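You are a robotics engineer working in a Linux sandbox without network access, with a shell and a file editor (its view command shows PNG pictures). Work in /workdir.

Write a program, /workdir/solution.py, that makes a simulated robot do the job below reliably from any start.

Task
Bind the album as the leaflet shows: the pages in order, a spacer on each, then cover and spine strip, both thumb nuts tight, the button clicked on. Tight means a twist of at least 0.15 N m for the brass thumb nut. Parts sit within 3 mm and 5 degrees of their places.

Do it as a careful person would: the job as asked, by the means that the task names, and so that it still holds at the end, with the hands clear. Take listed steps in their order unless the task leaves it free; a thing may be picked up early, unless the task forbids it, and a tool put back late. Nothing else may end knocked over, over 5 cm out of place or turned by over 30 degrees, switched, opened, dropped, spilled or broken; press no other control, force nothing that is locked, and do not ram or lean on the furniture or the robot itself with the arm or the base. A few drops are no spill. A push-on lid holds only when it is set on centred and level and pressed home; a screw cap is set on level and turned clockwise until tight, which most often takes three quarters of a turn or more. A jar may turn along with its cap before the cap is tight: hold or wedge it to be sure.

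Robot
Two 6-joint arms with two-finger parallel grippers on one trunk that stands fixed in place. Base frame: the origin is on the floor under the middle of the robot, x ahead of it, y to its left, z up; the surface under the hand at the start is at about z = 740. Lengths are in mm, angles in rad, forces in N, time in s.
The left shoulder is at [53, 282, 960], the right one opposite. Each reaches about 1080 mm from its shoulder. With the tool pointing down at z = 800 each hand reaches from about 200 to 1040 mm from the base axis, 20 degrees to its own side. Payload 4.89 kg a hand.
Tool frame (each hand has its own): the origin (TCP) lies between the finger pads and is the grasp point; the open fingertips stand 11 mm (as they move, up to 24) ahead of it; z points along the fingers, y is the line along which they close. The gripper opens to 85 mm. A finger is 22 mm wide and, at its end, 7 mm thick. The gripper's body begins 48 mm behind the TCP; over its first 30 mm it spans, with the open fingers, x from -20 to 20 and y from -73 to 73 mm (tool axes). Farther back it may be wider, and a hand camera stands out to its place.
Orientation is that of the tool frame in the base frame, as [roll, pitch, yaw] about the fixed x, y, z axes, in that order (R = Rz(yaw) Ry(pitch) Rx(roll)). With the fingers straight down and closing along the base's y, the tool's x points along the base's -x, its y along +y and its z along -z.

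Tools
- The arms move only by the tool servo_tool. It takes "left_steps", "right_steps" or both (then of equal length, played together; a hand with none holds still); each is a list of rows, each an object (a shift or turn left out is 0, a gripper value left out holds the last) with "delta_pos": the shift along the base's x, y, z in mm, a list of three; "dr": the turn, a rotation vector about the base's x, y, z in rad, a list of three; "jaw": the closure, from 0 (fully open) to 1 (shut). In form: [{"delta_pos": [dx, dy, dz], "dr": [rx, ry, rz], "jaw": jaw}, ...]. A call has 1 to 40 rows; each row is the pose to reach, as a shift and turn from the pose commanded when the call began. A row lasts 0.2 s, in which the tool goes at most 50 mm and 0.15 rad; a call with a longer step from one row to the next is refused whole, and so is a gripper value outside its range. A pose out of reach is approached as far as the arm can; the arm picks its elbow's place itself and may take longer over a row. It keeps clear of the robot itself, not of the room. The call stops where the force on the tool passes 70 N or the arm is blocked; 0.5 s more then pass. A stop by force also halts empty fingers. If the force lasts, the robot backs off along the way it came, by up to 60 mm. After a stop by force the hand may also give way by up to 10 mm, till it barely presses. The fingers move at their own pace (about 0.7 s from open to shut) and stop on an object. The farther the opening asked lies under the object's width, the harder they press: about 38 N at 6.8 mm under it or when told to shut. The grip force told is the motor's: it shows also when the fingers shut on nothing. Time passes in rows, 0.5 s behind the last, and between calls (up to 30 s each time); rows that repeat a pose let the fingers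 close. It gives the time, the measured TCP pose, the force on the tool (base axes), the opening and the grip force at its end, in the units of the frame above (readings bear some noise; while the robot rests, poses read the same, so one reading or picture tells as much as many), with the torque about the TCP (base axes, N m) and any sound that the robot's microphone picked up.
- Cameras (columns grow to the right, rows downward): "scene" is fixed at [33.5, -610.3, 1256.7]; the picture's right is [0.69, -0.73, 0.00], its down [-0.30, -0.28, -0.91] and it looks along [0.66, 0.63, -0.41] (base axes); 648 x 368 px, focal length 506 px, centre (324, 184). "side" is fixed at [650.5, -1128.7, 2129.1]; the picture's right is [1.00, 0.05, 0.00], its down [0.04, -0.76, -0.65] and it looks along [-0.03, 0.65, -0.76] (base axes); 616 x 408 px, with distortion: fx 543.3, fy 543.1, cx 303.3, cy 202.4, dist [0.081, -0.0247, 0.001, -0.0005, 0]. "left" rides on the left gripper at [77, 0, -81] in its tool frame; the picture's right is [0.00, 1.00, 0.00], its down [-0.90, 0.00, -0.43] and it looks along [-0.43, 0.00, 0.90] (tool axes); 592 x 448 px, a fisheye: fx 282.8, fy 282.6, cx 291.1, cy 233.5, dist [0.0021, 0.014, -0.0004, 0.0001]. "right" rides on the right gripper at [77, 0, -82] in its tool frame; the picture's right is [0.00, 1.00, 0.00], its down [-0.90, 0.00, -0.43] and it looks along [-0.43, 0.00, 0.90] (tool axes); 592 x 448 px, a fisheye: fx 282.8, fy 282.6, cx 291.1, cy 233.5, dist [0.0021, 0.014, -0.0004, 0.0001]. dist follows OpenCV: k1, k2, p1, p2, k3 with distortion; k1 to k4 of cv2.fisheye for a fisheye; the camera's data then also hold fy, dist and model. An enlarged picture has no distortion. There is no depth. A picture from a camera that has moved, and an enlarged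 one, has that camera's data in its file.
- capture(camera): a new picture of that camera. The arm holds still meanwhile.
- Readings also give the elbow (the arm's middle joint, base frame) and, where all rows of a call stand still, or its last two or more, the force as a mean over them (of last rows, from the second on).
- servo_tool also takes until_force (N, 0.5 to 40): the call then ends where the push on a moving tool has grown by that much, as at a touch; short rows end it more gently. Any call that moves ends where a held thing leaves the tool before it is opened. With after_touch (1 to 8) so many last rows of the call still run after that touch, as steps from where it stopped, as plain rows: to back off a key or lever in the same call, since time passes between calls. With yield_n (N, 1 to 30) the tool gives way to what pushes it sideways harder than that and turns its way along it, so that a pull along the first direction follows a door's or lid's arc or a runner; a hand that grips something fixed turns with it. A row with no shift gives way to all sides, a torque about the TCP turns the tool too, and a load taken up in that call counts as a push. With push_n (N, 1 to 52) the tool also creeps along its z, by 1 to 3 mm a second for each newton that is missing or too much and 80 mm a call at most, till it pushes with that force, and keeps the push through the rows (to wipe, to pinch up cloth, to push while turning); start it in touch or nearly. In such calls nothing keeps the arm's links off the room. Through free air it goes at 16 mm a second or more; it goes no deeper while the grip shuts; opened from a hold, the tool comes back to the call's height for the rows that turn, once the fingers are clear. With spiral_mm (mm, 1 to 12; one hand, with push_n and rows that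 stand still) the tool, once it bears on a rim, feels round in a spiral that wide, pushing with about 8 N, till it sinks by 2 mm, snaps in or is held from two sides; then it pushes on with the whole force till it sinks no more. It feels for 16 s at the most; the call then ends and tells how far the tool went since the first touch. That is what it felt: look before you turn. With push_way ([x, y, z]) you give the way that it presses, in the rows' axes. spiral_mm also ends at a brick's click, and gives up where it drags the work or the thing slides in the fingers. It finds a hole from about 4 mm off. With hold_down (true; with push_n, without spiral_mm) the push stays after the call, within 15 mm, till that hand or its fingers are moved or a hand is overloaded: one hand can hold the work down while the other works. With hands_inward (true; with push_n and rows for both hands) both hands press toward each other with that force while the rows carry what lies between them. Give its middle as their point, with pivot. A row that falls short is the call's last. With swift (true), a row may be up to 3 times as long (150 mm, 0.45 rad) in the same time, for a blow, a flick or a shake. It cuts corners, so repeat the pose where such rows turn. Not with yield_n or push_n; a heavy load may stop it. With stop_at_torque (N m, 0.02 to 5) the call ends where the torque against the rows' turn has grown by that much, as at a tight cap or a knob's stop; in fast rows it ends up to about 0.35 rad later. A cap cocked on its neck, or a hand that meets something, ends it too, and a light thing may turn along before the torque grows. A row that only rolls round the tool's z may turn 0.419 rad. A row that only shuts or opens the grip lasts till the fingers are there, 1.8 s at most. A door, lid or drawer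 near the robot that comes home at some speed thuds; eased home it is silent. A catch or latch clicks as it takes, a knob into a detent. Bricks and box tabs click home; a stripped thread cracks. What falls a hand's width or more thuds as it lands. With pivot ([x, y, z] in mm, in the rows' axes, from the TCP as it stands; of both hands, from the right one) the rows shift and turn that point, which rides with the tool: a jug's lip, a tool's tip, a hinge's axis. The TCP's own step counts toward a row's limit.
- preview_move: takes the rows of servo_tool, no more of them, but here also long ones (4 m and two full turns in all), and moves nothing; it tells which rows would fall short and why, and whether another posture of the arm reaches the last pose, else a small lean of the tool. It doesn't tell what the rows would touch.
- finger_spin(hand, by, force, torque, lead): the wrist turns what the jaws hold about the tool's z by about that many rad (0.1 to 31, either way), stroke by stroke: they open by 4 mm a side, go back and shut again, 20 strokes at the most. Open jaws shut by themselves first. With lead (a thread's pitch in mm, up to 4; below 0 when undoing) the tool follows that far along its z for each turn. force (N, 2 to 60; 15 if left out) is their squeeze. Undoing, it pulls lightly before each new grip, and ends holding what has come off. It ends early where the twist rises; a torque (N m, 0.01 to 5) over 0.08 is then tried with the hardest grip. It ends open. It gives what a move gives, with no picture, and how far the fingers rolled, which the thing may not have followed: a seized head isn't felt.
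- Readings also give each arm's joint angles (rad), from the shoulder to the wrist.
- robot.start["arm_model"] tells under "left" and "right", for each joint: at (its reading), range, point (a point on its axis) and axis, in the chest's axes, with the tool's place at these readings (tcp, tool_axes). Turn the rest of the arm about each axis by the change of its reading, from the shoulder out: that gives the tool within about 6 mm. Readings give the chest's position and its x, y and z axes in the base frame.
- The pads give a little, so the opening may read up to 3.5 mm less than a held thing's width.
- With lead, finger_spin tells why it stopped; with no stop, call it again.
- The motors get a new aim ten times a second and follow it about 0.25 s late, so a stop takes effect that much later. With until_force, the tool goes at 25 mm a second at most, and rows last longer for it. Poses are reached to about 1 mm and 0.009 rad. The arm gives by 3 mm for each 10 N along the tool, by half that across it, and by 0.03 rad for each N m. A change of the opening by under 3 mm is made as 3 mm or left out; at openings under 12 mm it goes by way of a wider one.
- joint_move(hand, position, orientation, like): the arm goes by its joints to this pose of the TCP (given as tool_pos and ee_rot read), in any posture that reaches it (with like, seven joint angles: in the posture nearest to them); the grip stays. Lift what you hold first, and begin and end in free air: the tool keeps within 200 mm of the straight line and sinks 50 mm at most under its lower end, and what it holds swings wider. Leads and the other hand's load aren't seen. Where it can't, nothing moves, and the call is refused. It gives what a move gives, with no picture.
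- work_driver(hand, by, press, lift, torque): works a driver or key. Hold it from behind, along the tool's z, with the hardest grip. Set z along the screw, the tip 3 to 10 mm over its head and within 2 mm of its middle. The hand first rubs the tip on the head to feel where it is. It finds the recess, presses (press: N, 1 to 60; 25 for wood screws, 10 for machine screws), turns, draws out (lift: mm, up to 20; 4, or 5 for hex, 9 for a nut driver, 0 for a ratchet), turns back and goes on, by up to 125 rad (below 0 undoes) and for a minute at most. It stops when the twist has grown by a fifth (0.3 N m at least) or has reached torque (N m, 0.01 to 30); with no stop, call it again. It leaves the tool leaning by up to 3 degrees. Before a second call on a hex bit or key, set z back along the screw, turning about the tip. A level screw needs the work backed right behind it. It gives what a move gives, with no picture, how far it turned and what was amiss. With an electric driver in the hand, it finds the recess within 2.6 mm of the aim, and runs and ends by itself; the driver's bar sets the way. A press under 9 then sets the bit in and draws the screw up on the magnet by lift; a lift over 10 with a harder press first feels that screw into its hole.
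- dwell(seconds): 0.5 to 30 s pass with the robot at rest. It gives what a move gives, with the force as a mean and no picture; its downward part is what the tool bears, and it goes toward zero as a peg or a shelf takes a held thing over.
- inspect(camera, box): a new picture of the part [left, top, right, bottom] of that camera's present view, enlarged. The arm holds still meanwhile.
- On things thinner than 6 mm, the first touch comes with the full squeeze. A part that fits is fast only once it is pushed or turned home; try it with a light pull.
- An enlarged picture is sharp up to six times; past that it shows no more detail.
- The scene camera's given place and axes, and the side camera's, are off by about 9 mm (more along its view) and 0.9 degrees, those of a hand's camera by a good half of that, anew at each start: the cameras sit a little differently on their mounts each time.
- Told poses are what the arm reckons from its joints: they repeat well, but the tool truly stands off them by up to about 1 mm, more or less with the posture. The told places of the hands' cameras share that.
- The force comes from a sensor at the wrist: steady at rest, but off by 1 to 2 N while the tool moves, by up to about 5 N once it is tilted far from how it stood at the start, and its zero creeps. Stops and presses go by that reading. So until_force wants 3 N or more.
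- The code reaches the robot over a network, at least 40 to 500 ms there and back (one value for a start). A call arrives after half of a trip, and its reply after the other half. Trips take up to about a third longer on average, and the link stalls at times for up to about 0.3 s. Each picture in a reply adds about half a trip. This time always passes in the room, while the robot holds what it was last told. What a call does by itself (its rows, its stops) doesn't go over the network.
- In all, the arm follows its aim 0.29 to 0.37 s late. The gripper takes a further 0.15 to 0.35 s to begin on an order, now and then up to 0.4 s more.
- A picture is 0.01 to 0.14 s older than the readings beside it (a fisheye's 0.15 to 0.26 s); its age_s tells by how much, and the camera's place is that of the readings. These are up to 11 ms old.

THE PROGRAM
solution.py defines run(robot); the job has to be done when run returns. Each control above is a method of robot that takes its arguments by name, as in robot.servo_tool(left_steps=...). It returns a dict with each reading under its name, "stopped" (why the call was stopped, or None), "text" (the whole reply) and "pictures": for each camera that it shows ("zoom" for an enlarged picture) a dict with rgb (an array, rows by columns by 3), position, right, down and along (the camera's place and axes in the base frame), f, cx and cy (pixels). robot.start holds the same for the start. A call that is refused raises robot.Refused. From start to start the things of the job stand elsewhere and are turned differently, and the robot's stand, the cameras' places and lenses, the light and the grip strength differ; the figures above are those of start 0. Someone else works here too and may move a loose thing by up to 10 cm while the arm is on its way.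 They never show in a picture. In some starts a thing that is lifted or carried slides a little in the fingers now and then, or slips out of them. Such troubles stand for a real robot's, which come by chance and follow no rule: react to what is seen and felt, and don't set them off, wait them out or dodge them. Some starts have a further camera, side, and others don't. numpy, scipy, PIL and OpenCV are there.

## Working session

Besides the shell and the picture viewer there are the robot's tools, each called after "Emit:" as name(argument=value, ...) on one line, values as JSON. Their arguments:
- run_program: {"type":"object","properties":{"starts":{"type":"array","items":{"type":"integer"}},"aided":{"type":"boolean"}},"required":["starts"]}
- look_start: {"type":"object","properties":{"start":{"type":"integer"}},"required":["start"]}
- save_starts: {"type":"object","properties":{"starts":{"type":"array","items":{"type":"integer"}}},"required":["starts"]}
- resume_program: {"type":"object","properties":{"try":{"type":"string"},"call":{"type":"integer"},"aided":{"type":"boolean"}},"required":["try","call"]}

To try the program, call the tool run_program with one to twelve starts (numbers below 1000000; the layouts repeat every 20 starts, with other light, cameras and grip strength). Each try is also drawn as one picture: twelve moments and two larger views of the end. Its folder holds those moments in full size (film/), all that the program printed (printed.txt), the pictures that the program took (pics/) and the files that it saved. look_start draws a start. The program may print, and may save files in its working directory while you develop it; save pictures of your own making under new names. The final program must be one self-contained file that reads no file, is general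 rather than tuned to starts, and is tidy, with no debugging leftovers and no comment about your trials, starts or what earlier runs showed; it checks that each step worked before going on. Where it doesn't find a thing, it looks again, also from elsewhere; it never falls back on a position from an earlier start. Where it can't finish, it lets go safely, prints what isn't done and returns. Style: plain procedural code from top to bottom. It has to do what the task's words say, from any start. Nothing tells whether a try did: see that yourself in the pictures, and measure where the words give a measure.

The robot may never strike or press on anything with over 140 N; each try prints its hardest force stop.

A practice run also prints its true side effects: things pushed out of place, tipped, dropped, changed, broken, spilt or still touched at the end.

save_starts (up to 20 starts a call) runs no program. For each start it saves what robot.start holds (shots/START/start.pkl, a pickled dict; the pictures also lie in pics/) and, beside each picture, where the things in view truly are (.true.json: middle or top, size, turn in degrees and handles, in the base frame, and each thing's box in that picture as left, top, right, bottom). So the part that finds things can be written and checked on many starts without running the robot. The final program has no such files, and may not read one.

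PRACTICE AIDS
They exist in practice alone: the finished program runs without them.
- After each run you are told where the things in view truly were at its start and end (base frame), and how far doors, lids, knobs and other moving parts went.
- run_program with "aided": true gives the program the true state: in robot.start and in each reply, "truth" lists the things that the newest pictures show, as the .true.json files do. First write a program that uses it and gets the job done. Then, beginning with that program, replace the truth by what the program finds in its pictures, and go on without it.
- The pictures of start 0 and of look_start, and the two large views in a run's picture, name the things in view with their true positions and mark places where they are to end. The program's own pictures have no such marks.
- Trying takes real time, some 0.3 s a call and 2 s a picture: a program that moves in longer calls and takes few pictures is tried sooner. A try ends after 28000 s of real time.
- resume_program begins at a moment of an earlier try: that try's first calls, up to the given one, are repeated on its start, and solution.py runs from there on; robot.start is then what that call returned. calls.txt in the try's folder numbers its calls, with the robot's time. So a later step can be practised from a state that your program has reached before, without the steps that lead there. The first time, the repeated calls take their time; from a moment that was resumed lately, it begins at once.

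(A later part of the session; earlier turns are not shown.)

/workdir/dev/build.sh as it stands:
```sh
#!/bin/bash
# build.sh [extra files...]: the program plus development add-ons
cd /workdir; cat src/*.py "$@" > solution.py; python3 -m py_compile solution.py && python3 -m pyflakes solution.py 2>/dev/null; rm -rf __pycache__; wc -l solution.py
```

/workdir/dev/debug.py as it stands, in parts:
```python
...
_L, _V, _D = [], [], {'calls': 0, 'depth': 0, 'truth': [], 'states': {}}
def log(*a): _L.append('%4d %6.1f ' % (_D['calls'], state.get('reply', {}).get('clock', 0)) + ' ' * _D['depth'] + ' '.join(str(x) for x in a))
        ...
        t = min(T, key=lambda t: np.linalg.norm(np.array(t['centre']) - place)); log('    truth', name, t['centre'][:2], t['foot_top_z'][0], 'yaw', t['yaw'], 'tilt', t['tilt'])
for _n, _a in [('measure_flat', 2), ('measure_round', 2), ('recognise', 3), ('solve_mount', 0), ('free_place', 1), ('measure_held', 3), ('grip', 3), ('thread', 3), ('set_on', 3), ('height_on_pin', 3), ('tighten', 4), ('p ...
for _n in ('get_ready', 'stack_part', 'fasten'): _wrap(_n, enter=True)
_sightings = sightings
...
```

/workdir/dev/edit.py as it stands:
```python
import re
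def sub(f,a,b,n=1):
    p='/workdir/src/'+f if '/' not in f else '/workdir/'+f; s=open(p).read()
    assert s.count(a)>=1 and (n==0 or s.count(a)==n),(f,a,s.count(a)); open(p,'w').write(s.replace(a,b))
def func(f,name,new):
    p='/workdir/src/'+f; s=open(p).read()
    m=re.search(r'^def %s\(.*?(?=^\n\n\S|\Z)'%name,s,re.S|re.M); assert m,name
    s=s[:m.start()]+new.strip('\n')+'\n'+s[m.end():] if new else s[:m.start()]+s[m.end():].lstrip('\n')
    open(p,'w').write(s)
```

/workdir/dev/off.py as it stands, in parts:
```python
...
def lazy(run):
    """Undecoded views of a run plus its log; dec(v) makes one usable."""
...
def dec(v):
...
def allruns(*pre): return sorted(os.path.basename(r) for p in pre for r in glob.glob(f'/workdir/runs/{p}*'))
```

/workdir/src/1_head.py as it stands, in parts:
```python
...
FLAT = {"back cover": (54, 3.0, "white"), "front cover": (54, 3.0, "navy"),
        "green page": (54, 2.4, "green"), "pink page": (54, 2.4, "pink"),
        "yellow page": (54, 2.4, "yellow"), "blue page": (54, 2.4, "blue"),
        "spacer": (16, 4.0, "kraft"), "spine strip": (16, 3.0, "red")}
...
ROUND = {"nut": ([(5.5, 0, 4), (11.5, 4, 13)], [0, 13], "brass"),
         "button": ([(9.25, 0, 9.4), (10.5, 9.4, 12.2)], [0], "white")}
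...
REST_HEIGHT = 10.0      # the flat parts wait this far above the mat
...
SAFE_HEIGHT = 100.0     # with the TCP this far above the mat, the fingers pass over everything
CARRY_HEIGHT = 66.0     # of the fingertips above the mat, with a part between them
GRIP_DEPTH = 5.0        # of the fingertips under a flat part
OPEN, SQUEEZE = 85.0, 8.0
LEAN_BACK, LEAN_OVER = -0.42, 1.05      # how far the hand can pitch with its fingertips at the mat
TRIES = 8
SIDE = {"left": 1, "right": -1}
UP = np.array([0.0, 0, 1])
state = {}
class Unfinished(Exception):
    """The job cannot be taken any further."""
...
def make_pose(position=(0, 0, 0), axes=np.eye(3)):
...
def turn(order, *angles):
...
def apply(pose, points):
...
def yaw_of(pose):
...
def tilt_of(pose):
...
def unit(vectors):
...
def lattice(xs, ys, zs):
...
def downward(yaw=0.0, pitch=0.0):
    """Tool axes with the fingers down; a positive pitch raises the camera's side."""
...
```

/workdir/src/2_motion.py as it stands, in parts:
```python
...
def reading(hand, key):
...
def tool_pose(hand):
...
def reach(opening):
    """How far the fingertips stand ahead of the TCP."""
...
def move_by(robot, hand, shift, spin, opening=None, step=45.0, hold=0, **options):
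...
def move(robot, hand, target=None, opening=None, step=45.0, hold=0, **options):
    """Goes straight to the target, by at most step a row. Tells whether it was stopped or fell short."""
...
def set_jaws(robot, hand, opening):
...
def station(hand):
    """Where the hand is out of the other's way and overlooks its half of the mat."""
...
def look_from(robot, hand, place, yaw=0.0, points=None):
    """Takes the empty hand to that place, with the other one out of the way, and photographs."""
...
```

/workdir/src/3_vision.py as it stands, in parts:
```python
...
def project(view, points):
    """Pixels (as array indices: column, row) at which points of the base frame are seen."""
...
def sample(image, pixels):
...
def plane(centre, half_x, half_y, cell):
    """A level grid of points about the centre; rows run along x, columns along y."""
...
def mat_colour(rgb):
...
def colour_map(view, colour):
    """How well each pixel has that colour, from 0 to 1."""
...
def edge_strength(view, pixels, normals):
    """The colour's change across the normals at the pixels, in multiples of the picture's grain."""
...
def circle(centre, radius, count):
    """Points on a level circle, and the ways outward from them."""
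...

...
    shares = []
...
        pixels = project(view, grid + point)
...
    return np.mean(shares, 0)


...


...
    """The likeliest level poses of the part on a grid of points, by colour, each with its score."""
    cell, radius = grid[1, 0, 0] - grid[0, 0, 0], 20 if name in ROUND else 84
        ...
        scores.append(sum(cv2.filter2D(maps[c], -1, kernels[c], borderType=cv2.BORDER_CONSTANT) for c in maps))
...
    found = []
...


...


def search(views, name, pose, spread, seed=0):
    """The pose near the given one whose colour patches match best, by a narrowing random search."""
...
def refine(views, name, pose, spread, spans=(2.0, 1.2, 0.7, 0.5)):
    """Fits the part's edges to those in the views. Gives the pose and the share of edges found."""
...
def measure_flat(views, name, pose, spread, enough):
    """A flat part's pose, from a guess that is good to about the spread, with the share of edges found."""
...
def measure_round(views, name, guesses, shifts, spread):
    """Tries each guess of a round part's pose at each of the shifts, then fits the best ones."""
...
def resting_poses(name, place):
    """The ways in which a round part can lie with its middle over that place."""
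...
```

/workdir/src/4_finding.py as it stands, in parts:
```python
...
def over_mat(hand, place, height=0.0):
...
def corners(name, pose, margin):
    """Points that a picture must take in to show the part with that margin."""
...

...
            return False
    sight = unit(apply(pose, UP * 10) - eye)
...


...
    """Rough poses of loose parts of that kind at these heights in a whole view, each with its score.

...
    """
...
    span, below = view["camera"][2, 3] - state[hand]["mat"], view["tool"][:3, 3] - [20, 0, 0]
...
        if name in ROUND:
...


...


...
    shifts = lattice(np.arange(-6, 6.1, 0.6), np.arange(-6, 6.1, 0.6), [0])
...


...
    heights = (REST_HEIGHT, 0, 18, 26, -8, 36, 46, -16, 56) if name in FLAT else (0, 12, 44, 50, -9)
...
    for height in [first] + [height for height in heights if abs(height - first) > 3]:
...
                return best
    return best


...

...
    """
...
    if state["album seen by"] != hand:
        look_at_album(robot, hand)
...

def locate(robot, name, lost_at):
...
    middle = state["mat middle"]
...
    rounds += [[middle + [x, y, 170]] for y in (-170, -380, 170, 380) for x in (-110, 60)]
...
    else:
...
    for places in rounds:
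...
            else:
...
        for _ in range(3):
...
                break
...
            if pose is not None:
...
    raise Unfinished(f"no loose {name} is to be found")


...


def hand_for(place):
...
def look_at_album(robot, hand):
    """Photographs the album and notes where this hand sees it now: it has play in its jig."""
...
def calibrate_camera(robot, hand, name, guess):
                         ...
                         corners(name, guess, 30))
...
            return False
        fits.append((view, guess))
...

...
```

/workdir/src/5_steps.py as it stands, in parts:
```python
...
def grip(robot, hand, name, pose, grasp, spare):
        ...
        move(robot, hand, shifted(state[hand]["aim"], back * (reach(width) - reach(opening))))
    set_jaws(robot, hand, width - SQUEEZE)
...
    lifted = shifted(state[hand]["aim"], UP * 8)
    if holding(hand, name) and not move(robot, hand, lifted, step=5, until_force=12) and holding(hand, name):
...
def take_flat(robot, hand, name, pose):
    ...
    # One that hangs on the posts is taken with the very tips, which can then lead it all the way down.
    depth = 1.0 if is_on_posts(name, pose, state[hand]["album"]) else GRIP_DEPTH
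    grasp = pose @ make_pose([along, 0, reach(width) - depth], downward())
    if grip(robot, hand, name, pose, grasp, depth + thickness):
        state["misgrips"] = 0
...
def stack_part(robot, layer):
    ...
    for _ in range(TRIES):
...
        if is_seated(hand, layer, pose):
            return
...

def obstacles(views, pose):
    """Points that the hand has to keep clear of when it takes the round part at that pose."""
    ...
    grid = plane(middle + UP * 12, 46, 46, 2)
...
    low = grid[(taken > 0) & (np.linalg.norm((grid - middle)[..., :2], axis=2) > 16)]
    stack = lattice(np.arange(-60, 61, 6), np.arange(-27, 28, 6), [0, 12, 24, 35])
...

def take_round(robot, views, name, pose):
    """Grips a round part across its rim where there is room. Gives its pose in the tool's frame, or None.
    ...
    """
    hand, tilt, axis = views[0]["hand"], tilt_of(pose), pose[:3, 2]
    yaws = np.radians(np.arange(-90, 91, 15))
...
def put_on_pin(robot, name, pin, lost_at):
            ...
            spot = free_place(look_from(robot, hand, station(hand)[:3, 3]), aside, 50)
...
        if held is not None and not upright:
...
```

```bash
cd /workdir; cat > /tmp/e.py <<'EOF'
exec(open('/workdir/dev/edit.py').read())
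sub('3_vision.py','''def detect(view, name, grid, count=4):
    """The likeliest level poses of the part on a grid of points, by colour, each with its score."""''','''def rim_shown(view, name, grid):
    """The share of a level round part's rim that shows as an edge, for each point of the grid."""
    radius, _, top = ROUND[name][0][-1]
    shares = []
    for point, outward in zip(*circle(UP * top, radius, 20)):
        pixels = project(view, grid + point)
        along = unit(project(view, grid + point + np.cross(UP, outward)) - pixels)
        strength = edge_strength(view, pixels, along[..., ::-1] * [1, -1]) - 2 * edge_strength(view, pixels, along)
        shares.append(np.clip(strength / 3 - 0.3, 0, 1))
    return np.mean(shares, 0)


def newly_covered(view, earlier):
    """How much of something new lies about each pixel, since an earlier view from the same place."""
    now, then = (cv2.GaussianBlur(np.float32(each["rgb"] / mat_colour(each["rgb"])[1]), (0, 0), 1)
                 for each in (view, earlier))
    near = np.ones((5, 5))
    change = np.maximum(now - cv2.dilate(then, near), cv2.erode(then, near) - now).max(2)
    return cv2.GaussianBlur(np.float32(change > 0.3) * (1 - colour_map(view, "mat")), (0, 0), 3)


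def detect(view, name, grid, count=4, bonus=0):
    """The likeliest level poses of the part on a grid of points, by colour, each with its score."""''')
sub('3_vision.py','best, which = np.max(scores, 0), np.argmax(scores, 0)','best, which = np.max(scores, 0) + bonus, np.argmax(scores, 0)')
func('3_vision.py','likeness','''
def likeness(views, name, pose):
    """How well the part's colours match the views at that pose."""
    return np.mean([sum(weight * sample(colour_map(view, colour), project(view, apply(pose, points))).mean()
                        for points, colour, weight in patches_of(name)) for view in views])
''')
func('4_finding.py','is_bound_nut','''
def is_possible(view, name, pose):
    """Tells whether a loose part can lie there: not in the air, and not where a bound nut shows."""
    arm, eye = state[view["hand"]], view["camera"][:3, 3]
    if "album" in arm and pose[2, 3] - arm["mat"] > 30:
        span = [70, 37] if name in ROUND else [110, 80]
        if (np.abs(apply(np.linalg.inv(arm["album"]), pose[:3, 3]))[:2] > span).any():
            return False
    sight = unit(apply(pose, UP * 10) - eye)
    return all(np.linalg.norm(np.cross(nut + UP * 10 - eye, sight)) > 14 for nut in state["bound nuts"])
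''')
func('4_finding.py','sightings','''
def sightings(view, name, heights, earlier=None):
    """Rough poses of loose parts of that kind at these heights in a whole view, each with its score.

    Wood is much like brass in colour, so a round part also scores by its rim, and by being new
    since an earlier view from the same place.
    """
    hand, found = view["hand"], []
    span, below = view["camera"][2, 3] - state[hand]["mat"], view["tool"][:3, 3] - [20, 0, 0]
    for height in heights:
        grid, bonus = plane(over_mat(hand, below, height), 0.7 * span, span, 2), 0
        if name in ROUND:
            bonus = 1.5 * np.maximum(rim_shown(view, name, grid) - 0.6, -0.1)
            if earlier is not None:
                bonus += 1.2 * sample(newly_covered(view, earlier), project(view, grid + UP * 10))
        found += detect(view, name, grid, 6, bonus)
    return [(score, pose) for score, pose in found if is_possible(view, name, pose)]
''')
func('4_finding.py','recognise','''
def fit_flat(views, name, rough):
    """A flat part's pose from a rough one, with the share of edges found: none if it is another part."""
    spread = [3, 3, 5, 0.08, 0.08, 0.05] if len(views) == 1 else [7, 7, 10, 0.35, 0.2, 0.1]
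    pose, support = measure_flat(views, name, rough, spread, 0.85)
    match = {other: likeness(views, other, pose) for other in FLAT if FLAT[other][0] == FLAT[name][0]}
    return pose, support if match[name] >= max(0.5, *match.values()) else 0


def fit_round(views, name, rough):
    """A round part's pose from a rough one, with the share of edges found: none if it is another part."""
    shifts = lattice(np.arange(-6, 6.1, 0.6), np.arange(-6, 6.1, 0.6), [0])
    pose, support = measure_round(views, name, resting_poses(name, rough[:3, 3]), shifts, [1, 1, 1, 0.05, 0.05, 0.05])
    return pose, support if likeness(views, name, rough) > 0.4 else 0


def recognise(views, name, place):
    """The pose of the part that lies about that place in close views, and the share of its edges found."""
    view, best = views[0], (None, 0)
    heights = (REST_HEIGHT, 0, 18, 26, -8, 36, 46, -16, 56) if name in FLAT else (0, 12, 44, 50, -9)
    first = place[2] - state[view["hand"]]["mat"]
    for height in [first] + [height for height in heights if abs(height - first) > 3]:
        for _, rough in detect(view, name, plane(over_mat(view["hand"], place, height), 110, 110, 1.5), 3):
            if np.linalg.norm((rough[:3, 3] - place)[:2]) < 40 and is_possible(view, name, rough):
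                fit = (fit_flat if name in FLAT else fit_round)(views, name, rough)
                best = max(best, fit, key=lambda each: each[1])
            if best[1] > 0.85:
                return best
    return best


def examine(robot, name, guess):
    """Looks closely at what may be the part, from a second side too unless it shows clearly and level.

    Gives the views and the part's pose, or None for that.
    """
    place, yaw = guess[:3, 3], np.clip(yaw_of(guess), -1.6, 1.6)
    hand, views = hand_for(place), []
    if state["album seen by"] != hand:
        look_at_album(robot, hand)
    for way in (yaw, yaw - 1.3 * (np.sign(yaw) or SIDE[hand])):
        lookout = place + turn("z", way) @ [10, 0, 0]
        lookout[0] = min(lookout[0], state["mat end"] - 5)
        lookout[2] = max(state[hand]["mat"], place[2] - 15) + SAFE_HEIGHT
        views.append(look_from(robot, hand, lookout, way, corners(name, guess, 25 if name in FLAT else 34)))
        pose, support = recognise(views, name, place)
        if support < 0.25 or support > 0.85 and tilt_of(pose) < 0.06:
            break
    return views, pose if support > 0.55 else None
''')
func('4_finding.py','locate','''
def locate(robot, name, lost_at):
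    """Finds a loose part, first of all near where one was lost. Gives close views and its pose."""
    middle = state["mat middle"]
    stations = [station(hand)[:3, 3] for hand in SIDE]
    rounds = [stations, stations, [middle + [0, 0, 170]]]
    rounds += [[middle + [x, y, 170]] for y in (-170, -380, 170, 380) for x in (-110, 60)]
    if lost_at is None:
        state.update({"overview": {}, "ruled out": []})
    else:
        rounds.insert(int(name in ROUND), [np.array([min(lost_at[0] + 30, middle[0] + 100), lost_at[1], middle[2] + 150])])
    for places in rounds:
        heights, found = [REST_HEIGHT, 0, 25, 45] if name in FLAT else [0, 44], []
        for place in places:
            view = look_from(robot, hand_for(place), place)
            if places is stations:
                found += sightings(view, name, heights[:1], state["overview"].setdefault(view["hand"], view))
            else:
                found += sightings(view, name, heights)
        for _ in range(3):
            ranked = [(promise(score, guess[:3, 3], lost_at), guess) for score, guess in found]
            score, guess = max(ranked, key=lambda each: each[0], default=(0, None))
            if score < 0.3:
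                break
            views, pose = examine(robot, name, guess)
            if pose is not None:
                return views, pose
            state["ruled out"].append(guess[:3, 3])
    raise Unfinished(f"no loose {name} is to be found")


def promise(score, place, lost_at):
    """A sighting's score, less for each vain look there and for lying far from where the part was lost."""
    vain = sum(np.linalg.norm((place - other)[:2]) < 20 for other in state["ruled out"])
    return score * 0.5 ** vain - (0 if lost_at is None else min(np.linalg.norm((place - lost_at)[:2]) / 400, 0.4))
''')
sub('4_finding.py','''        guess = recognise(view, name, guess[:3, 3])
        if guess is None:
''','''        guess, support = recognise([view], name, guess[:3, 3])
        if support < 0.6:
''')
sub('5_steps.py','''        view, pose = locate(robot, name, lost_at)
        hand = view["hand"]
''','''        views, pose = locate(robot, name, lost_at)
        hand = views[0]["hand"]
''')
sub('5_steps.py','''        view, pose = locate(robot, name, lost_at)
        hand, upright = view["hand"],''','''        views, pose = locate(robot, name, lost_at)
        hand, upright = views[0]["hand"],''')
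sub('5_steps.py','move(robot, hand, view["tool"])\n        held = take_round(robot, view, name, pose)','move(robot, hand, views[0]["tool"])\n        held = take_round(robot, views, name, pose)')
sub('5_steps.py','def take_round(robot, view, name, pose)','def take_round(robot, views, name, pose)')
sub('5_steps.py','hand, tilt, axis = view["hand"],','hand, tilt, axis = views[0]["hand"],')
sub('5_steps.py','obstacles(view, pose)','obstacles(views, pose)',2)
sub('5_steps.py','''    hand = view["hand"]
    middle = over_mat''','''    hand = views[0]["hand"]
    middle = over_mat''')
sub('5_steps.py','''    taken = cv2.medianBlur(np.uint8(sample(1 - colour_map(view, "mat"), project(view, grid)) > 0.7), 3)
''','''    covered = np.min([sample(1 - colour_map(view, "mat"), project(view, grid)) for view in views], 0)
    taken = cv2.medianBlur(np.uint8(covered > 0.7), 3)
''')
sub('5_steps.py','''    state[hand]["taken at"] = state[hand]["aim"]
    set_jaws(robot, hand, width - SQUEEZE)
''','''    set_jaws(robot, hand, width - SQUEEZE)
    state[hand]["taken at"] = tool_pose(hand)
''')
sub('dev/debug.py','''def sightings(view, name, heights):
    r = _sightings(view, name, heights)''','''def sightings(view, name, heights, earlier=None):
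    r = _sightings(view, name, heights, earlier)''')
EOF
python3 /tmp/e.py; dev/build.sh dev/debug.py
cat > /tmp/a.py <<'EOF'
exec(open('/workdir/dev/off.py').read())
# tight vs loose fits of held flat parts
R=[]
for r in allruns('014'):
    V_,L=lazy(r); k=0
    for i,l in enumerate(L):
        if ' grip ' in l: k=0
        if 'RETRY' in l: skip=True
        if '>>' in l: skip=False
        m=re.search(r'measure_held (\w+) (spacer|spine strip) = <\[(.*?)\] \[(.*?)\]',l)
        if m and not skip:
            n=int(re.search(r'\(v(\d+)\)',L[i-1])[1]); v=dec(V_[n]); name=m[2]
            nom=np.linalg.inv(make_pose([0,0,19.3],downward()))
            a=measure_flat([v],name,v['tool']@nom,[4,1,3,0.03,0.08,0.02],0.8); b=refine([v],name,v['tool']@nom,[4,1,0.03,0.01,0.0005,0.02])
            A,B=[np.linalg.inv(v['tool'])@x[0] for x in (a,b)]
            R.append([k,name=='spacer',A[0,3],A[2,3]-19.3,np.degrees(A[2,0]),a[1],B[0,3],B[2,3]-19.3,np.degrees(B[2,0]),b[1]]); k+=1
R=np.array(R)
for k in (0,1):
    for s in (1,0):
        x=R[(R[:,0]==k)&(R[:,1]==s)][:,2:]; print(k,s,len(x),x.mean(0),x.std(0),(x[:,3]-x[:,7]).max())
EOF
python3 /tmp/a.py
```

```text
1258 solution.py
0 1 48 [0.29 0.41 0.36 0.88 0.73 0.   0.   0.76] [0.32 0.51 0.22 0.04 0.5  0.   0.   0.07] 0.24990105753063874
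0 0 12 [0.25 0.91 0.21 0.89 1.05 0.   0.   0.74] [0.33 0.63 0.21 0.03 0.55 0.   0.   0.09] 0.25292068470035034
1 1 48 [0.02 0.67 0.34 0.84 0.51 0.   0.   0.73] [0.42 0.56 0.25 0.04 0.57 0.   0.   0.06] 0.234430937289839
1 0 12 [-0.04  0.91  0.36  0.85  1.1   0.    0.01  0.77] [0.33 0.73 0.21 0.02 0.6  0.   0.   0.08] 0.27936504643857474
```

```bash
cd /workdir; cat > /tmp/a.py <<'EOF'
exec(open('/workdir/dev/off.py').read())
for r in allruns('014','008'):
    V_,L=lazy(r); state['bound nuts']=[]; out=[]
    for i,l in enumerate(L):
        m=re.search(r'recognise v(\d+) (nut|button) \[(.*?)\] = <\[(.*?)\]',l); t=m and re.search(r'truth \w+ \[(.*?)\] (\d+)',L[i+1])
        if m and t and float(t[2])<760:
            p=np.array(m[4].split(),float); tp=np.array(t[1].split(','),float)
            if np.linalg.norm(p[:2]-tp)>8: continue
            v=dec(V_[int(m[1])]); place=over_mat(v['hand'],tp); other='nut' if m[2]=='button' else 'button'
            a,b=[recognise([v],n,place) for n in (m[2],other)]
            out.append('%s %d/%d L%d/%d'%(m[2][0],100*a[1],100*b[1],*[100*likeness([v],n,make_pose(place)) for n in (m[2],other)]))
    print(r[9:],' | '.join(out))
EOF
time python3 /tmp/a.py
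```

```text
0 n 97/36 L100/20 | n 97/0 L99/20 | b 84/31 L100/37
1 n 97/0 L100/20 | n 88/0 L100/20 | b 82/54 L100/20
11 n 97/0 L100/20 | n 99/0 L100/20 | b 81/0 L100/20
9 n 97/0 L100/20 | n 97/0 L100/20 | b 82/34 L100/20
22 n 98/0 L98/19 | n 96/0 L100/20 | b 82/35 L92/29
23 n 97/0 L100/20
24 n 99/0 L100/20 | n 96/0 L99/19 | b 84/0 L100/20
25 n 96/0 L97/20 | n 98/0 L99/19 | b 84/28 L94/17
26 n 97/0 L100/19 | n 97/0 L100/20 | b 84/45 L100/51
27 n 91/0 L97/20 | n 92/0 L99/20 | b 82/0 L100/27
28 n 97/0 L100/20 | n 95/0 L100/20 | n 71/0 L99/20 | n 69/0 L100/20 | n 70/0 L100/20 | n 84/0 L85/20 | n 94/0 L99/20 | b 83/0 L100/32
30 n 97/0 L100/20 | n 97/0 L94/17 | n 99/0 L94/18 | b 83/0 L100/55
32 n 97/0 L96/20 | n 95/0 L99/20 | b 83/0 L100/20
33 n 96/0 L97/20
34 n 96/38 L100/20
35 n 97/0 L99/20 | n 95/0 L98/20 | n 95/0 L99/20 | b 83/0 L100/20
real	0m22.330s
user	0m20.546s
sys	0m0.787s
```

```bash
cd /workdir; cat > /tmp/e.py <<'EOF'
exec(open('/workdir/dev/edit.py').read())
sub('4_finding.py','''    match = {other: likeness(views, other, pose) for other in FLAT if FLAT[other][0] == FLAT[name][0]}
    return pose, support if match[name] >= max(0.5, *match.values()) else 0''','''    rivals = [likeness(views, other, pose) for other in FLAT if FLAT[other][0] == FLAT[name][0]]
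    return pose, support * (likeness(views, name, pose) >= max(0.5, *rivals))''')
sub('4_finding.py','''    return pose, support if likeness(views, name, rough) > 0.4 else 0''','''    rivals = [likeness(views, other, rough) for other in ROUND]
    return pose, support * (likeness(views, name, rough) >= max(0.4, *rivals))''')
sub('4_finding.py','if best[1] > 0.85:','if best[1] > CLEAR:')
sub('4_finding.py','support > 0.85 and tilt_of','support > CLEAR and tilt_of')
sub('1_head.py','TRIES = 8\n','CLEAR = 0.8             # the share of its edges that is found of a part in plain view\nTRIES = 10\n')
sub('5_steps.py','depth = 1.0 if is_on_posts(name, pose, state[hand]["album"]) else GRIP_DEPTH','depth = 4 - thickness if is_on_posts(name, pose, state[hand]["album"]) else GRIP_DEPTH')
sub('5_steps.py','''    grasp = pose @ make_pose([along, 0, reach(width) - depth], downward())
''','''    grasp = pose @ make_pose([along, 0, reach(width) - depth], downward())
''')
EOF
python3 /tmp/e.py; cat > dev/drops.py <<'EOF'

# ---- forced drops (development only)
_P = {'flat': 0.5, 'round': 0.6, 'max': 2}
_carry, _dropped = carry, {}
def carry(robot, hand, name, target):
    if 'rng' not in _D: _D['rng'] = np.random.default_rng(int(abs(robot.start['left_tool_pos'][0]) * 10) + int(robot.start['pictures']['left']['rgb'].sum() % 1000 if 'left' in robot.start['pictures'] else 0))
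    rng, aim, key = _D['rng'], state[hand]['aim'], max(_D['states'], default=0)
    if np.linalg.norm((target - aim)[:2, 3]) > 10 and _dropped.get(key, 0) < (_P['max'] if name in ROUND else 1) and rng.random() < _P['flat' if name in FLAT else 'round']:
        _dropped[key] = _dropped.get(key, 0) + 1
        share = np.clip(rng.uniform(-0.4, 1.3), 0, 1) ** 0.6
        height = max(target[2, 3], state[hand]['mat'] + CARRY_HEIGHT + reach(width_of(name)))
        move(robot, hand, make_pose([*aim[:2, 3], height], aim[:3, :3]), step=25)
        spin = Rotation.from_matrix(target[:3, :3] @ aim[:3, :3].T).as_rotvec()
        move_by(robot, hand, share * (target - aim)[:3, 3] * [1, 1, 0], share * spin, step=25)
        log('## DROP', name, '%.2f' % share, reading(hand, 'tool_pos'))
        kick = rng.normal(0, 1, 3) * [1, 1, 0]
        move_by(robot, hand, kick * (12 if name in ROUND else 4), rng.normal(0, 0.2 if name in ROUND else 0.04, 3), opening=width_of(name) + 5, step=max(np.linalg.norm(kick), 0.2) * (3 if name in ROUND else 1), hold=2)
        return False
    return _carry(robot, hand, name, target)
EOF
sed -i "s/('recognise', 3), /('recognise', 3), ('take_flat', 4), ('take_round', 4), /" dev/debug.py
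cat > dev/rep.py <<'EOF'
"""rep.py RUN [from_call to_call]: the gist of a log around drops and retries."""
import sys,re,glob
for f in sorted(glob.glob(f'/workdir/runs/{sys.argv[1]}/log.txt')):
    print('==',f.split('/')[-2]); on=False; a,b=(int(x) for x in sys.argv[2:4]) if len(sys.argv)>3 else (0,1e9)
    for l in open(f):
        if not re.match(r' *\d+ ',l): print(l.rstrip()[:160]); continue
        if '>>' in l: on=False
        if 'DROP' in l or 'RETRY' in l or 'left the tool' in l: on=True
        if on and a<=int(l.split()[0])<=b and re.search(r'DROP|truth|recognise| grip |thread|set_on|tip_over|left the tool|out of reach|heard'+('|sightings|stopped' if len(sys.argv)>3 else ''),l):
            l=re.sub(r'(\d\.\d)\d',r'\1',' '.join(l.split()[:1]+l.split()[2:])); l=re.sub(r'recognise (\S+) .*? \[.*?\] =',r'rec \1',l); print(l[:150])
EOF
cat > dev/tally.py <<'EOF'
"""tally.py PREFIX: per part with trouble: drops, retries, failed grips, true tilts."""
import sys,re,glob
for f in sorted(glob.glob(f'/workdir/runs/{sys.argv[1]}*/log.txt')):
    o=[]
    for part in re.split(r'\n(?=.*>> )',open(f).read())[1:]:
        if 'RETRY' in part:
            o.append('%s@%s d%d r%d g%d t%s'%(re.search(r'RETRY (\w+)',part)[1][:4],part.split()[0],part.count('DROP')+part.count('left the tool'),part.count('RETRY'),len(re.findall(r' grip .*False',part)),'/'.join(t for t in re.findall(r'tilt (\d+)',part)[1:6] if int(t)>1)))
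    print(f.split('/')[-2][9:],'; '.join(x for x in o if not x.endswith('d1 r1 g0 t')),'| easy',sum(x.endswith('d1 r1 g0 t') for x in o))
EOF
dev/build.sh dev/debug.py dev/drops.py
```

```text
1279 solution.py
```

Emit:
run_program(starts=[23,33,34,36,37,38,39,24], aided=true)

```text
start 23: the program ran to its end; ended at 467 s after 186 calls; force stops 0; side effects: none; picture: runs/015_start23/film.png
truly, at the start (base frame, mm): green album page middle [733.0, 295.0, 762.0], turned -90.0 degrees; kraft spacer middle [733.0, -280.0, 761.0], turned -90.0 degrees; pink album page middle [628.0, 95.0, 762.0], turned -90.0 degrees; kraft spacer middle [733.0, -327.0, 761.0], turned -90.0 degrees; yellow album page middle [761.0, 145.0, 762.0], turned -90.0 degrees; kraft spacer middle [733.0, -374.0, 761.0], turned -90.0 degrees; blue album page middle [628.0, 195.0, 762.0], turned -90.0 degrees; kraft spacer middle [761.0, -233.0, 761.0], turned -90.0 degrees; album front cover middle [628.0, -155.0, 764.0], turned -90.0 degrees; red spine strip middle [628.0, -230.0, 760.0], turned -90.0 degrees; brass thumb nut middle [738.0, -43.0, 755.0], turned -77.0 degrees; brass thumb nut middle [811.0, -65.0, 755.0], turned -9.0 degrees; ivory cover button middle [714.0, 24.0, 755.0], turned -115.0 degrees; album back cover middle [603.0, -30.0, 783.0], turned -90.0 degrees; album project board middle [673.0, -30.0, 752.0], turned -90.0 degrees
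truly, at the end (base frame, mm): green album page middle [604.0, -24.0, 788.0], turned -90.0 degrees; kraft spacer middle [733.0, -280.0, 761.0], turned -90.0 degrees; pink album page middle [628.0, 95.0, 762.0], turned -90.0 degrees; kraft spacer middle [733.0, -327.0, 761.0], turned -90.0 degrees; yellow album page middle [761.0, 145.0, 762.0], turned -90.0 degrees; kraft spacer middle [733.0, -374.0, 761.0], turned -90.0 degrees; blue album page middle [628.0, 195.0, 762.0], turned -90.0 degrees; kraft spacer middle [761.0, -233.0, 761.0], turned -90.0 degrees; album front cover middle [628.0, -155.0, 764.0], turned -90.0 degrees; red spine strip middle [628.0, -230.0, 760.0], turned -90.0 degrees; brass thumb nut middle [738.0, -43.0, 755.0], turned -77.0 degrees; brass thumb nut middle [811.0, -65.0, 755.0], turned -9.0 degrees; ivory cover button middle [714.0, 24.0, 755.0], turned -115.0 degrees; album back cover middle [603.0, -29.0, 783.0], turned -90.0 degrees; album project board middle [673.0, -30.0, 752.0], turned -90.0 degrees; album leaflet middle [943.0, -30.0, 873.0], turned -90.0 degrees
Stopped: the green page does not go onto the posts. Not done: green page, spacer, pink page, spacer, yellow page, spacer, blue page, spacer, front cover, spine strip, first thumb nut, second thumb nut, button.
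 186  467.2 END real 683 s, cpu 160 s ; retries: [' green page ', ' green page ', ' green page ', ' green page ', ' green page ', ' green page ', ' green page ', ' green page ', ' green page ']

start 33: the program ran to its end; ended at 338 s after 238 calls; force stops 0; side effects: none; picture: runs/015_start33/film.png
truly, at the start (base frame, mm): green album page middle [733.0, 295.0, 762.0], turned -90.0 degrees; kraft spacer middle [733.0, -280.0, 761.0], turned -90.0 degrees; pink album page middle [628.0, 95.0, 762.0], turned -90.0 degrees; kraft spacer middle [733.0, -327.0, 761.0], turned -90.0 degrees; yellow album page middle [761.0, 145.0, 762.0], turned -90.0 degrees; kraft spacer middle [733.0, -374.0, 761.0], turned -90.0 degrees; blue album page middle [628.0, 195.0, 762.0], turned -90.0 degrees; kraft spacer middle [761.0, -233.0, 761.0], turned -90.0 degrees; album front cover middle [628.0, -155.0, 764.0], turned -90.0 degrees; red spine strip middle [628.0, -230.0, 760.0], turned -90.0 degrees; brass thumb nut middle [809.0, -161.0, 755.0], turned 45.0 degrees; brass thumb nut middle [731.0, -27.0, 755.0], turned -99.0 degrees; ivory cover button middle [776.0, 23.0, 755.0], turned 45.0 degrees; album back cover middle [603.0, -30.0, 783.0], turned -90.0 degrees; album project board middle [673.0, -30.0, 752.0], turned -90.0 degrees
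truly, at the end (base frame, mm): green album page middle [604.0, -30.0, 767.0], turned -90.0 degrees; kraft spacer middle [605.0, -11.0, 768.0], turned -90.0 degrees; pink album page middle [613.0, 33.0, 752.0], turned -90.0 degrees; kraft spacer middle [733.0, -327.0, 761.0], turned -90.0 degrees; yellow album page middle [761.0, 145.0, 762.0], turned -90.0 degrees; kraft spacer middle [733.0, -374.0, 761.0], turned -90.0 degrees; blue album page middle [628.0, 195.0, 762.0], turned -90.0 degrees; kraft spacer middle [761.0, -233.0, 761.0], turned -90.0 degrees; album front cover middle [628.0, -155.0, 764.0], turned -90.0 degrees; red spine strip middle [628.0, -230.0, 760.0], turned -90.0 degrees; brass thumb nut middle [809.0, -161.0, 755.0], turned 45.0 degrees; brass thumb nut middle [731.0, -27.0, 755.0], turned -99.0 degrees; ivory cover button middle [776.0, 23.0, 755.0], turned 45.0 degrees; album back cover middle [604.0, -31.0, 783.0], turned -90.0 degrees; album project board middle [673.0, -30.0, 752.0], turned -90.0 degrees; album leaflet middle [947.0, -47.0, 873.0], turned -90.0 degrees
Stopped: the pink page does not go onto the posts. Not done: pink page, spacer, yellow page, spacer, blue page, spacer, front cover, spine strip, first thumb nut, second thumb nut, button.
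 238  337.8 END real 509 s, cpu 45 s ; retries: [' green page ', ' pink page [', ' pink page [', ' pink page [', ' pink page [', ' pink page [', ' pink page [', ' pink page [', ' pink page [', ' pink page [']

start 34: the program ran to its end; ended at 177 s after 97 calls; force stops 0; side effects: none; picture: runs/015_start34/film.png
truly, at the start (base frame, mm): green album page middle [683.0, 295.0, 762.0], turned -90.0 degrees; kraft spacer middle [683.0, -280.0, 761.0], turned -90.0 degrees; pink album page middle [578.0, 95.0, 762.0], turned -90.0 degrees; kraft spacer middle [683.0, -327.0, 761.0], turned -90.0 degrees; yellow album page middle [711.0, 145.0, 762.0], turned -90.0 degrees; kraft spacer middle [683.0, -374.0, 761.0], turned -90.0 degrees; blue album page middle [578.0, 195.0, 762.0], turned -90.0 degrees; kraft spacer middle [711.0, -233.0, 761.0], turned -90.0 degrees; album front cover middle [578.0, -155.0, 764.0], turned -90.0 degrees; red spine strip middle [578.0, -230.0, 760.0], turned -90.0 degrees; brass thumb nut middle [731.0, 52.0, 755.0], turned 151.0 degrees; brass thumb nut middle [769.0, -136.0, 755.0], turned 92.0 degrees; ivory cover button middle [749.0, 93.0, 755.0], turned 94.0 degrees; album back cover middle [553.0, -30.0, 783.0], turned -90.0 degrees; album leaflet middle [893.0, -30.0, 873.0], turned -90.0 degrees; album project board middle [623.0, -30.0, 752.0], turned -90.0 degrees
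truly, at the end (base frame, mm): green album page middle [565.0, 40.0, 752.0], turned 90.0 degrees; kraft spacer middle [683.0, -280.0, 761.0], turned -90.0 degrees; pink album page middle [578.0, 95.0, 762.0], turned -90.0 degrees; kraft spacer middle [683.0, -327.0, 761.0], turned -90.0 degrees; yellow album page middle [711.0, 145.0, 762.0], turned -90.0 degrees; kraft spacer middle [683.0, -374.0, 761.0], turned -90.0 degrees; blue album page middle [578.0, 195.0, 762.0], turned -90.0 degrees; kraft spacer middle [711.0, -233.0, 761.0], turned -90.0 degrees; album front cover middle [578.0, -155.0, 764.0], turned -90.0 degrees; red spine strip middle [578.0, -230.0, 760.0], turned -90.0 degrees; brass thumb nut middle [731.0, 52.0, 755.0], turned 152.0 degrees; brass thumb nut middle [769.0, -136.0, 755.0], turned 92.0 degrees; ivory cover button middle [749.0, 93.0, 755.0], turned 94.0 degrees; album project board middle [623.0, -30.0, 752.0], turned -90.0 degrees; album back cover middle [553.0, -30.0, 783.0], turned -90.0 degrees; album leaflet middle [893.0, -30.0, 873.0], turned -90.0 degrees
Stopped: no loose green page is to be found. Not done: green page, spacer, pink page, spacer, yellow page, spacer, blue page, spacer, front cover, spine strip, first thumb nut, second thumb nut, button.
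  97  177.3 END real 235 s, cpu 40 s ; retries: [' green page ']

start 36: the program ran to its end; ended at 529 s after 273 calls; force stops 0; side effects: none; picture: runs/015_start36/film.png
truly, at the start (base frame, mm): green album page middle [783.0, 345.0, 762.0], turned -90.0 degrees; kraft spacer middle [783.0, -230.0, 761.0], turned -90.0 degrees; pink album page middle [678.0, 145.0, 762.0], turned -90.0 degrees; kraft spacer middle [783.0, -277.0, 761.0], turned -90.0 degrees; yellow album page middle [811.0, 195.0, 762.0], turned -90.0 degrees; kraft spacer middle [783.0, -324.0, 761.0], turned -90.0 degrees; blue album page middle [678.0, 245.0, 762.0], turned -90.0 degrees; kraft spacer middle [811.0, -183.0, 761.0], turned -90.0 degrees; album front cover middle [678.0, -105.0, 764.0], turned -90.0 degrees; red spine strip middle [678.0, -180.0, 760.0], turned -90.0 degrees; brass thumb nut middle [868.0, -75.0, 755.0], turned -22.0 degrees; brass thumb nut middle [818.0, 44.0, 755.0], turned 72.0 degrees; ivory cover button middle [813.0, 135.0, 755.0], turned -5.0 degrees; album back cover middle [653.0, 20.0, 783.0], turned -90.0 degrees; album project board middle [723.0, 20.0, 752.0], turned -90.0 degrees; album leaflet middle [993.0, 20.0, 873.0], turned -90.0 degrees
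truly, at the end (base frame, mm): green album page middle [653.0, 20.0, 767.0], turned -90.0 degrees; kraft spacer middle [783.0, -230.0, 761.0], turned -90.0 degrees; pink album page middle [653.0, 20.0, 774.0], turned -90.0 degrees; kraft spacer middle [653.0, 39.0, 775.0], turned -90.0 degrees; yellow album page middle [686.0, 56.0, 775.0], turned -92.0 degrees; kraft spacer middle [653.0, 39.0, 768.0], turned -90.0 degrees; blue album page middle [677.0, 245.0, 762.0], turned -91.0 degrees; kraft spacer middle [811.0, -183.0, 761.0], turned -90.0 degrees; album front cover middle [678.0, -105.0, 764.0], turned -90.0 degrees; red spine strip middle [678.0, -180.0, 760.0], turned -90.0 degrees; brass thumb nut middle [868.0, -75.0, 755.0], turned -22.0 degrees; brass thumb nut middle [818.0, 44.0, 755.0], turned 72.0 degrees; ivory cover button middle [813.0, 135.0, 755.0], turned -5.0 degrees; album project board middle [723.0, 20.0, 752.0], turned -90.0 degrees; album back cover middle [653.0, 20.0, 783.0], turned -90.0 degrees; album leaflet middle [993.0, 20.0, 873.0], turned -90.0 degrees
Stopped: no loose yellow page is to be found. Not done: yellow page, spacer, blue page, spacer, front cover, spine strip, first thumb nut, second thumb nut, button.
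 273  529.3 END real 752 s, cpu 131 s ; retries: [' green page ', ' yellow page', ' yellow page']

start 37: the program ran to its end; ended at 350 s after 187 calls; force stops 0; side effects: none; picture: runs/015_start37/film.png
truly, at the start (base frame, mm): green album page middle [733.0, 295.0, 762.0], turned -90.0 degrees; kraft spacer middle [733.0, -280.0, 761.0], turned -90.0 degrees; pink album page middle [628.0, 95.0, 762.0], turned -90.0 degrees; kraft spacer middle [733.0, -327.0, 761.0], turned -90.0 degrees; yellow album page middle [761.0, 145.0, 762.0], turned -90.0 degrees; kraft spacer middle [733.0, -374.0, 761.0], turned -90.0 degrees; blue album page middle [628.0, 195.0, 762.0], turned -90.0 degrees; kraft spacer middle [761.0, -233.0, 761.0], turned -90.0 degrees; album front cover middle [628.0, -155.0, 764.0], turned -90.0 degrees; red spine strip middle [628.0, -230.0, 760.0], turned -90.0 degrees; brass thumb nut middle [771.0, -41.0, 755.0], turned 122.0 degrees; brass thumb nut middle [788.0, 44.0, 755.0], turned 96.0 degrees; ivory cover button middle [780.0, -91.0, 755.0], turned 155.0 degrees; album back cover middle [603.0, -30.0, 783.0], turned -90.0 degrees; album project board middle [673.0, -30.0, 752.0], turned -90.0 degrees; yellow stamped t-shirt middle [539.0, -733.0, 770.0], its own corners (two of the hem, then the upper outer ends) [[504.0, -722.0, 742.0], [514.0, -664.0, 742.0], [495.0, -701.0, 763.0], [574.0, -733.0, 741.0]], the middle of its top edge [572.0, -670.0, 742.0], 21% lying open
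truly, at the end (base frame, mm): green album page middle [603.0, -30.0, 767.0], turned -90.0 degrees; kraft spacer middle [733.0, -280.0, 761.0], turned -90.0 degrees; pink album page middle [611.0, 8.0, 774.0], turned -91.0 degrees; kraft spacer middle [603.0, -11.0, 768.0], turned -91.0 degrees; yellow album page middle [761.0, 144.0, 762.0], turned -91.0 degrees; kraft spacer middle [733.0, -374.0, 761.0], turned -90.0 degrees; blue album page middle [628.0, 195.0, 762.0], turned -90.0 degrees; kraft spacer middle [761.0, -233.0, 761.0], turned -90.0 degrees; album front cover middle [628.0, -155.0, 764.0], turned -90.0 degrees; red spine strip middle [628.0, -230.0, 760.0], turned -90.0 degrees; brass thumb nut middle [771.0, -41.0, 755.0], turned 122.0 degrees; brass thumb nut middle [788.0, 44.0, 755.0], turned 96.0 degrees; ivory cover button middle [780.0, -91.0, 755.0], turned 155.0 degrees; album back cover middle [603.0, -30.0, 783.0], turned -90.0 degrees; album project board middle [673.0, -30.0, 752.0], turned -90.0 degrees; album leaflet middle [945.0, 11.0, 873.0], turned -89.0 degrees
Stopped: no loose pink page is to be found. Not done: pink page, spacer, yellow page, spacer, blue page, spacer, front cover, spine strip, first thumb nut, second thumb nut, button.
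 187  350.4 END real 509 s, cpu 98 s ; retries: [' green page ', ' pink page [']

start 38: the program ran to its end; ended at 441 s after 260 calls; force stops 0; side effects: none; picture: runs/015_start38/film.png
truly, at the start (base frame, mm): green album page middle [683.0, 295.0, 762.0], turned -90.0 degrees; kraft spacer middle [683.0, -280.0, 761.0], turned -90.0 degrees; pink album page middle [578.0, 95.0, 762.0], turned -90.0 degrees; kraft spacer middle [683.0, -327.0, 761.0], turned -90.0 degrees; yellow album page middle [711.0, 145.0, 762.0], turned -90.0 degrees; kraft spacer middle [683.0, -374.0, 761.0], turned -90.0 degrees; blue album page middle [578.0, 195.0, 762.0], turned -90.0 degrees; kraft spacer middle [711.0, -233.0, 761.0], turned -90.0 degrees; album front cover middle [578.0, -155.0, 764.0], turned -90.0 degrees; red spine strip middle [578.0, -230.0, 760.0], turned -90.0 degrees; brass thumb nut middle [674.0, -45.0, 755.0], turned 139.0 degrees; brass thumb nut middle [762.0, -45.0, 755.0], turned -8.0 degrees; ivory cover button middle [719.0, 83.0, 755.0], turned 126.0 degrees; album project board middle [623.0, -30.0, 752.0], turned -90.0 degrees; album back cover middle [553.0, -30.0, 783.0], turned -90.0 degrees; album leaflet middle [896.0, -22.0, 873.0], turned -91.0 degrees
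truly, at the end (base frame, mm): green album page middle [554.0, -30.0, 767.0], turned -90.0 degrees; kraft spacer middle [553.0, -11.0, 768.0], turned -90.0 degrees; pink album page middle [570.0, 59.0, 758.0], turned -90.0 degrees; kraft spacer middle [683.0, -327.0, 761.0], turned -90.0 degrees; yellow album page middle [711.0, 145.0, 762.0], turned -90.0 degrees; kraft spacer middle [683.0, -374.0, 761.0], turned -90.0 degrees; blue album page middle [578.0, 195.0, 762.0], turned -90.0 degrees; kraft spacer middle [711.0, -233.0, 761.0], turned -90.0 degrees; album front cover middle [578.0, -155.0, 764.0], turned -90.0 degrees; red spine strip middle [578.0, -230.0, 760.0], turned -90.0 degrees; brass thumb nut middle [674.0, -45.0, 755.0], turned 139.0 degrees; brass thumb nut middle [762.0, -45.0, 755.0], turned -8.0 degrees; ivory cover button middle [719.0, 83.0, 755.0], turned 126.0 degrees; album project board middle [623.0, -30.0, 752.0], turned -90.0 degrees; album back cover middle [553.0, -30.0, 783.0], turned -90.0 degrees; album leaflet middle [896.0, -22.0, 873.0], turned -91.0 degrees
Stopped: the pink page does not go onto the posts. Not done: pink page, spacer, yellow page, spacer, blue page, spacer, front cover, spine strip, first thumb nut, second thumb nut, button.
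 260  440.7 END real 622 s, cpu 49 s ; retries: [' pink page [', ' pink page [', ' pink page [', ' pink page [', ' pink page [', ' pink page [', ' pink page [', ' pink page [', ' pink page [']

start 39: the program ran to its end; ended at 691 s after 429 calls; force stops 0; side effects: none; picture: runs/015_start39/film.png
truly, at the start (base frame, mm): green album page middle [683.0, 295.0, 762.0], turned -90.0 degrees; kraft spacer middle [683.0, -280.0, 761.0], turned -90.0 degrees; pink album page middle [578.0, 95.0, 762.0], turned -90.0 degrees; kraft spacer middle [683.0, -327.0, 761.0], turned -90.0 degrees; yellow album page middle [711.0, 145.0, 762.0], turned -90.0 degrees; kraft spacer middle [683.0, -374.0, 761.0], turned -90.0 degrees; blue album page middle [578.0, 195.0, 762.0], turned -90.0 degrees; kraft spacer middle [711.0, -233.0, 761.0], turned -90.0 degrees; album front cover middle [578.0, -155.0, 764.0], turned -90.0 degrees; red spine strip middle [578.0, -230.0, 760.0], turned -90.0 degrees; brass thumb nut middle [742.0, 59.0, 755.0], turned 66.0 degrees; brass thumb nut middle [682.0, 19.0, 755.0], turned -62.0 degrees; ivory cover button middle [699.0, 62.0, 755.0], turned 69.0 degrees; album back cover middle [553.0, -30.0, 783.0], turned -90.0 degrees; album project board middle [623.0, -30.0, 752.0], turned -90.0 degrees; album leaflet middle [893.0, -30.0, 873.0], turned -90.0 degrees
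truly, at the end (base frame, mm): green album page middle [552.0, -31.0, 767.0], turned -90.0 degrees; kraft spacer middle [553.0, -12.0, 768.0], turned -89.0 degrees; pink album page middle [553.0, -30.0, 774.0], turned -90.0 degrees; kraft spacer middle [553.0, -13.0, 781.0], turned -90.0 degrees; yellow album page middle [553.0, -31.0, 780.0], turned -90.0 degrees; kraft spacer middle [553.0, -13.0, 775.0], turned 90.0 degrees; blue album page middle [553.0, -32.0, 787.0], turned -90.0 degrees; kraft spacer middle [560.0, -23.0, 791.0], turned -90.0 degrees; album front cover middle [578.0, -155.0, 764.0], turned -90.0 degrees; red spine strip middle [578.0, -230.0, 760.0], turned -90.0 degrees; brass thumb nut middle [742.0, 59.0, 755.0], turned 66.0 degrees; brass thumb nut middle [682.0, 19.0, 755.0], turned -62.0 degrees; ivory cover button middle [699.0, 62.0, 755.0], turned 69.0 degrees; album back cover middle [553.0, -31.0, 783.0], turned -90.0 degrees; album project board middle [623.0, -30.0, 752.0], turned -90.0 degrees; album leaflet middle [893.0, -30.0, 873.0], turned -90.0 degrees
Stopped: the spacer does not go onto the posts. Not done: spacer, front cover, spine strip, first thumb nut, second thumb nut, button.
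 429  691.1 END real 1032 s, cpu 44 s ; retries: [' green page ', ' spacer [ 68', ' spacer [554', ' spacer [556', ' spacer [560', ' spacer [560', ' spacer [581', ' spacer [537', ' spacer [559', ' spacer [560', ' spacer [581', ' spacer [538']

start 24: the program ran to its end; ended at 599 s after 336 calls; force stops 0; side effects: none; picture: runs/015_start24/film.png
truly, at the start (base frame, mm): green album page middle [783.0, 295.0, 762.0], turned -90.0 degrees; kraft spacer middle [783.0, -280.0, 761.0], turned -90.0 degrees; pink album page middle [678.0, 95.0, 762.0], turned -90.0 degrees; kraft spacer middle [783.0, -327.0, 761.0], turned -90.0 degrees; yellow album page middle [811.0, 145.0, 762.0], turned -90.0 degrees; kraft spacer middle [783.0, -374.0, 761.0], turned -90.0 degrees; blue album page middle [678.0, 195.0, 762.0], turned -90.0 degrees; kraft spacer middle [811.0, -233.0, 761.0], turned -90.0 degrees; album front cover middle [678.0, -155.0, 764.0], turned -90.0 degrees; red spine strip middle [678.0, -230.0, 760.0], turned -90.0 degrees; brass thumb nut middle [780.0, -153.0, 755.0], turned -92.0 degrees; brass thumb nut middle [855.0, -50.0, 755.0], turned -24.0 degrees; ivory cover button middle [764.0, 88.0, 755.0], turned -6.0 degrees; album back cover middle [653.0, -30.0, 783.0], turned -90.0 degrees; album project board middle [723.0, -30.0, 752.0], turned -90.0 degrees
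truly, at the end (base frame, mm): green album page middle [654.0, -22.0, 767.0], turned -90.0 degrees; kraft spacer middle [782.0, -274.0, 761.0], turned -90.0 degrees; pink album page middle [654.0, -20.0, 791.0], turned -90.0 degrees; kraft spacer middle [653.0, -3.0, 768.0], turned -90.0 degrees; yellow album page middle [811.0, 151.0, 762.0], turned -90.0 degrees; kraft spacer middle [782.0, -368.0, 761.0], turned -90.0 degrees; blue album page middle [678.0, 201.0, 762.0], turned -90.0 degrees; kraft spacer middle [810.0, -227.0, 761.0], turned -90.0 degrees; album front cover middle [678.0, -149.0, 764.0], turned -90.0 degrees; red spine strip middle [677.0, -224.0, 760.0], turned -90.0 degrees; brass thumb nut middle [780.0, -147.0, 755.0], turned -93.0 degrees; brass thumb nut middle [855.0, -44.0, 755.0], turned -24.0 degrees; ivory cover button middle [764.0, 94.0, 755.0], turned -6.0 degrees; album back cover middle [653.0, -23.0, 783.0], turned -90.0 degrees; album project board middle [723.0, -24.0, 752.0], turned -90.0 degrees; album leaflet middle [995.0, -22.0, 873.0], turned -89.0 degrees
Stopped: the pink page does not go onto the posts. Not done: pink page, spacer, yellow page, spacer, blue page, spacer, front cover, spine strip, first thumb nut, second thumb nut, button.
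 336  598.9 END real 987 s, cpu 123 s ; retries: [' green page ', ' green page ', ' green page ', ' spacer [ 69', ' spacer [ 69', ' pink page [', ' pink page [', ' pink page [', ' pink page [', ' pink page [', ' pink page [', ' pink page [', ' pink page [', ' pink page [']
```

```bash
cd /workdir; python3 dev/tally.py 015
```

```text
23 gree@50 d1 r9 g9 t55/55/55/55/55 | easy 0
24 gree@50 d1 r3 g2 t; spac@118 d1 r2 g1 t; pink@174 d2 r9 g9 t48/43/41/42/44 | easy 0
33 pink@118 d1 r9 g9 t | easy 1
34  | easy 1
36 gree@50 d2 r1 g0 t3; yell@166 d1 r2 g1 t65 | easy 0
37 gree@50 d1 r1 g0 t10 | easy 1
38 pink@101 d1 r9 g9 t13/13/13/13/13 | easy 0
39 spac@141 d1 r1 g0 t180; spac@273 d1 r9 g9 t27/27/27/27/27 | easy 2
```

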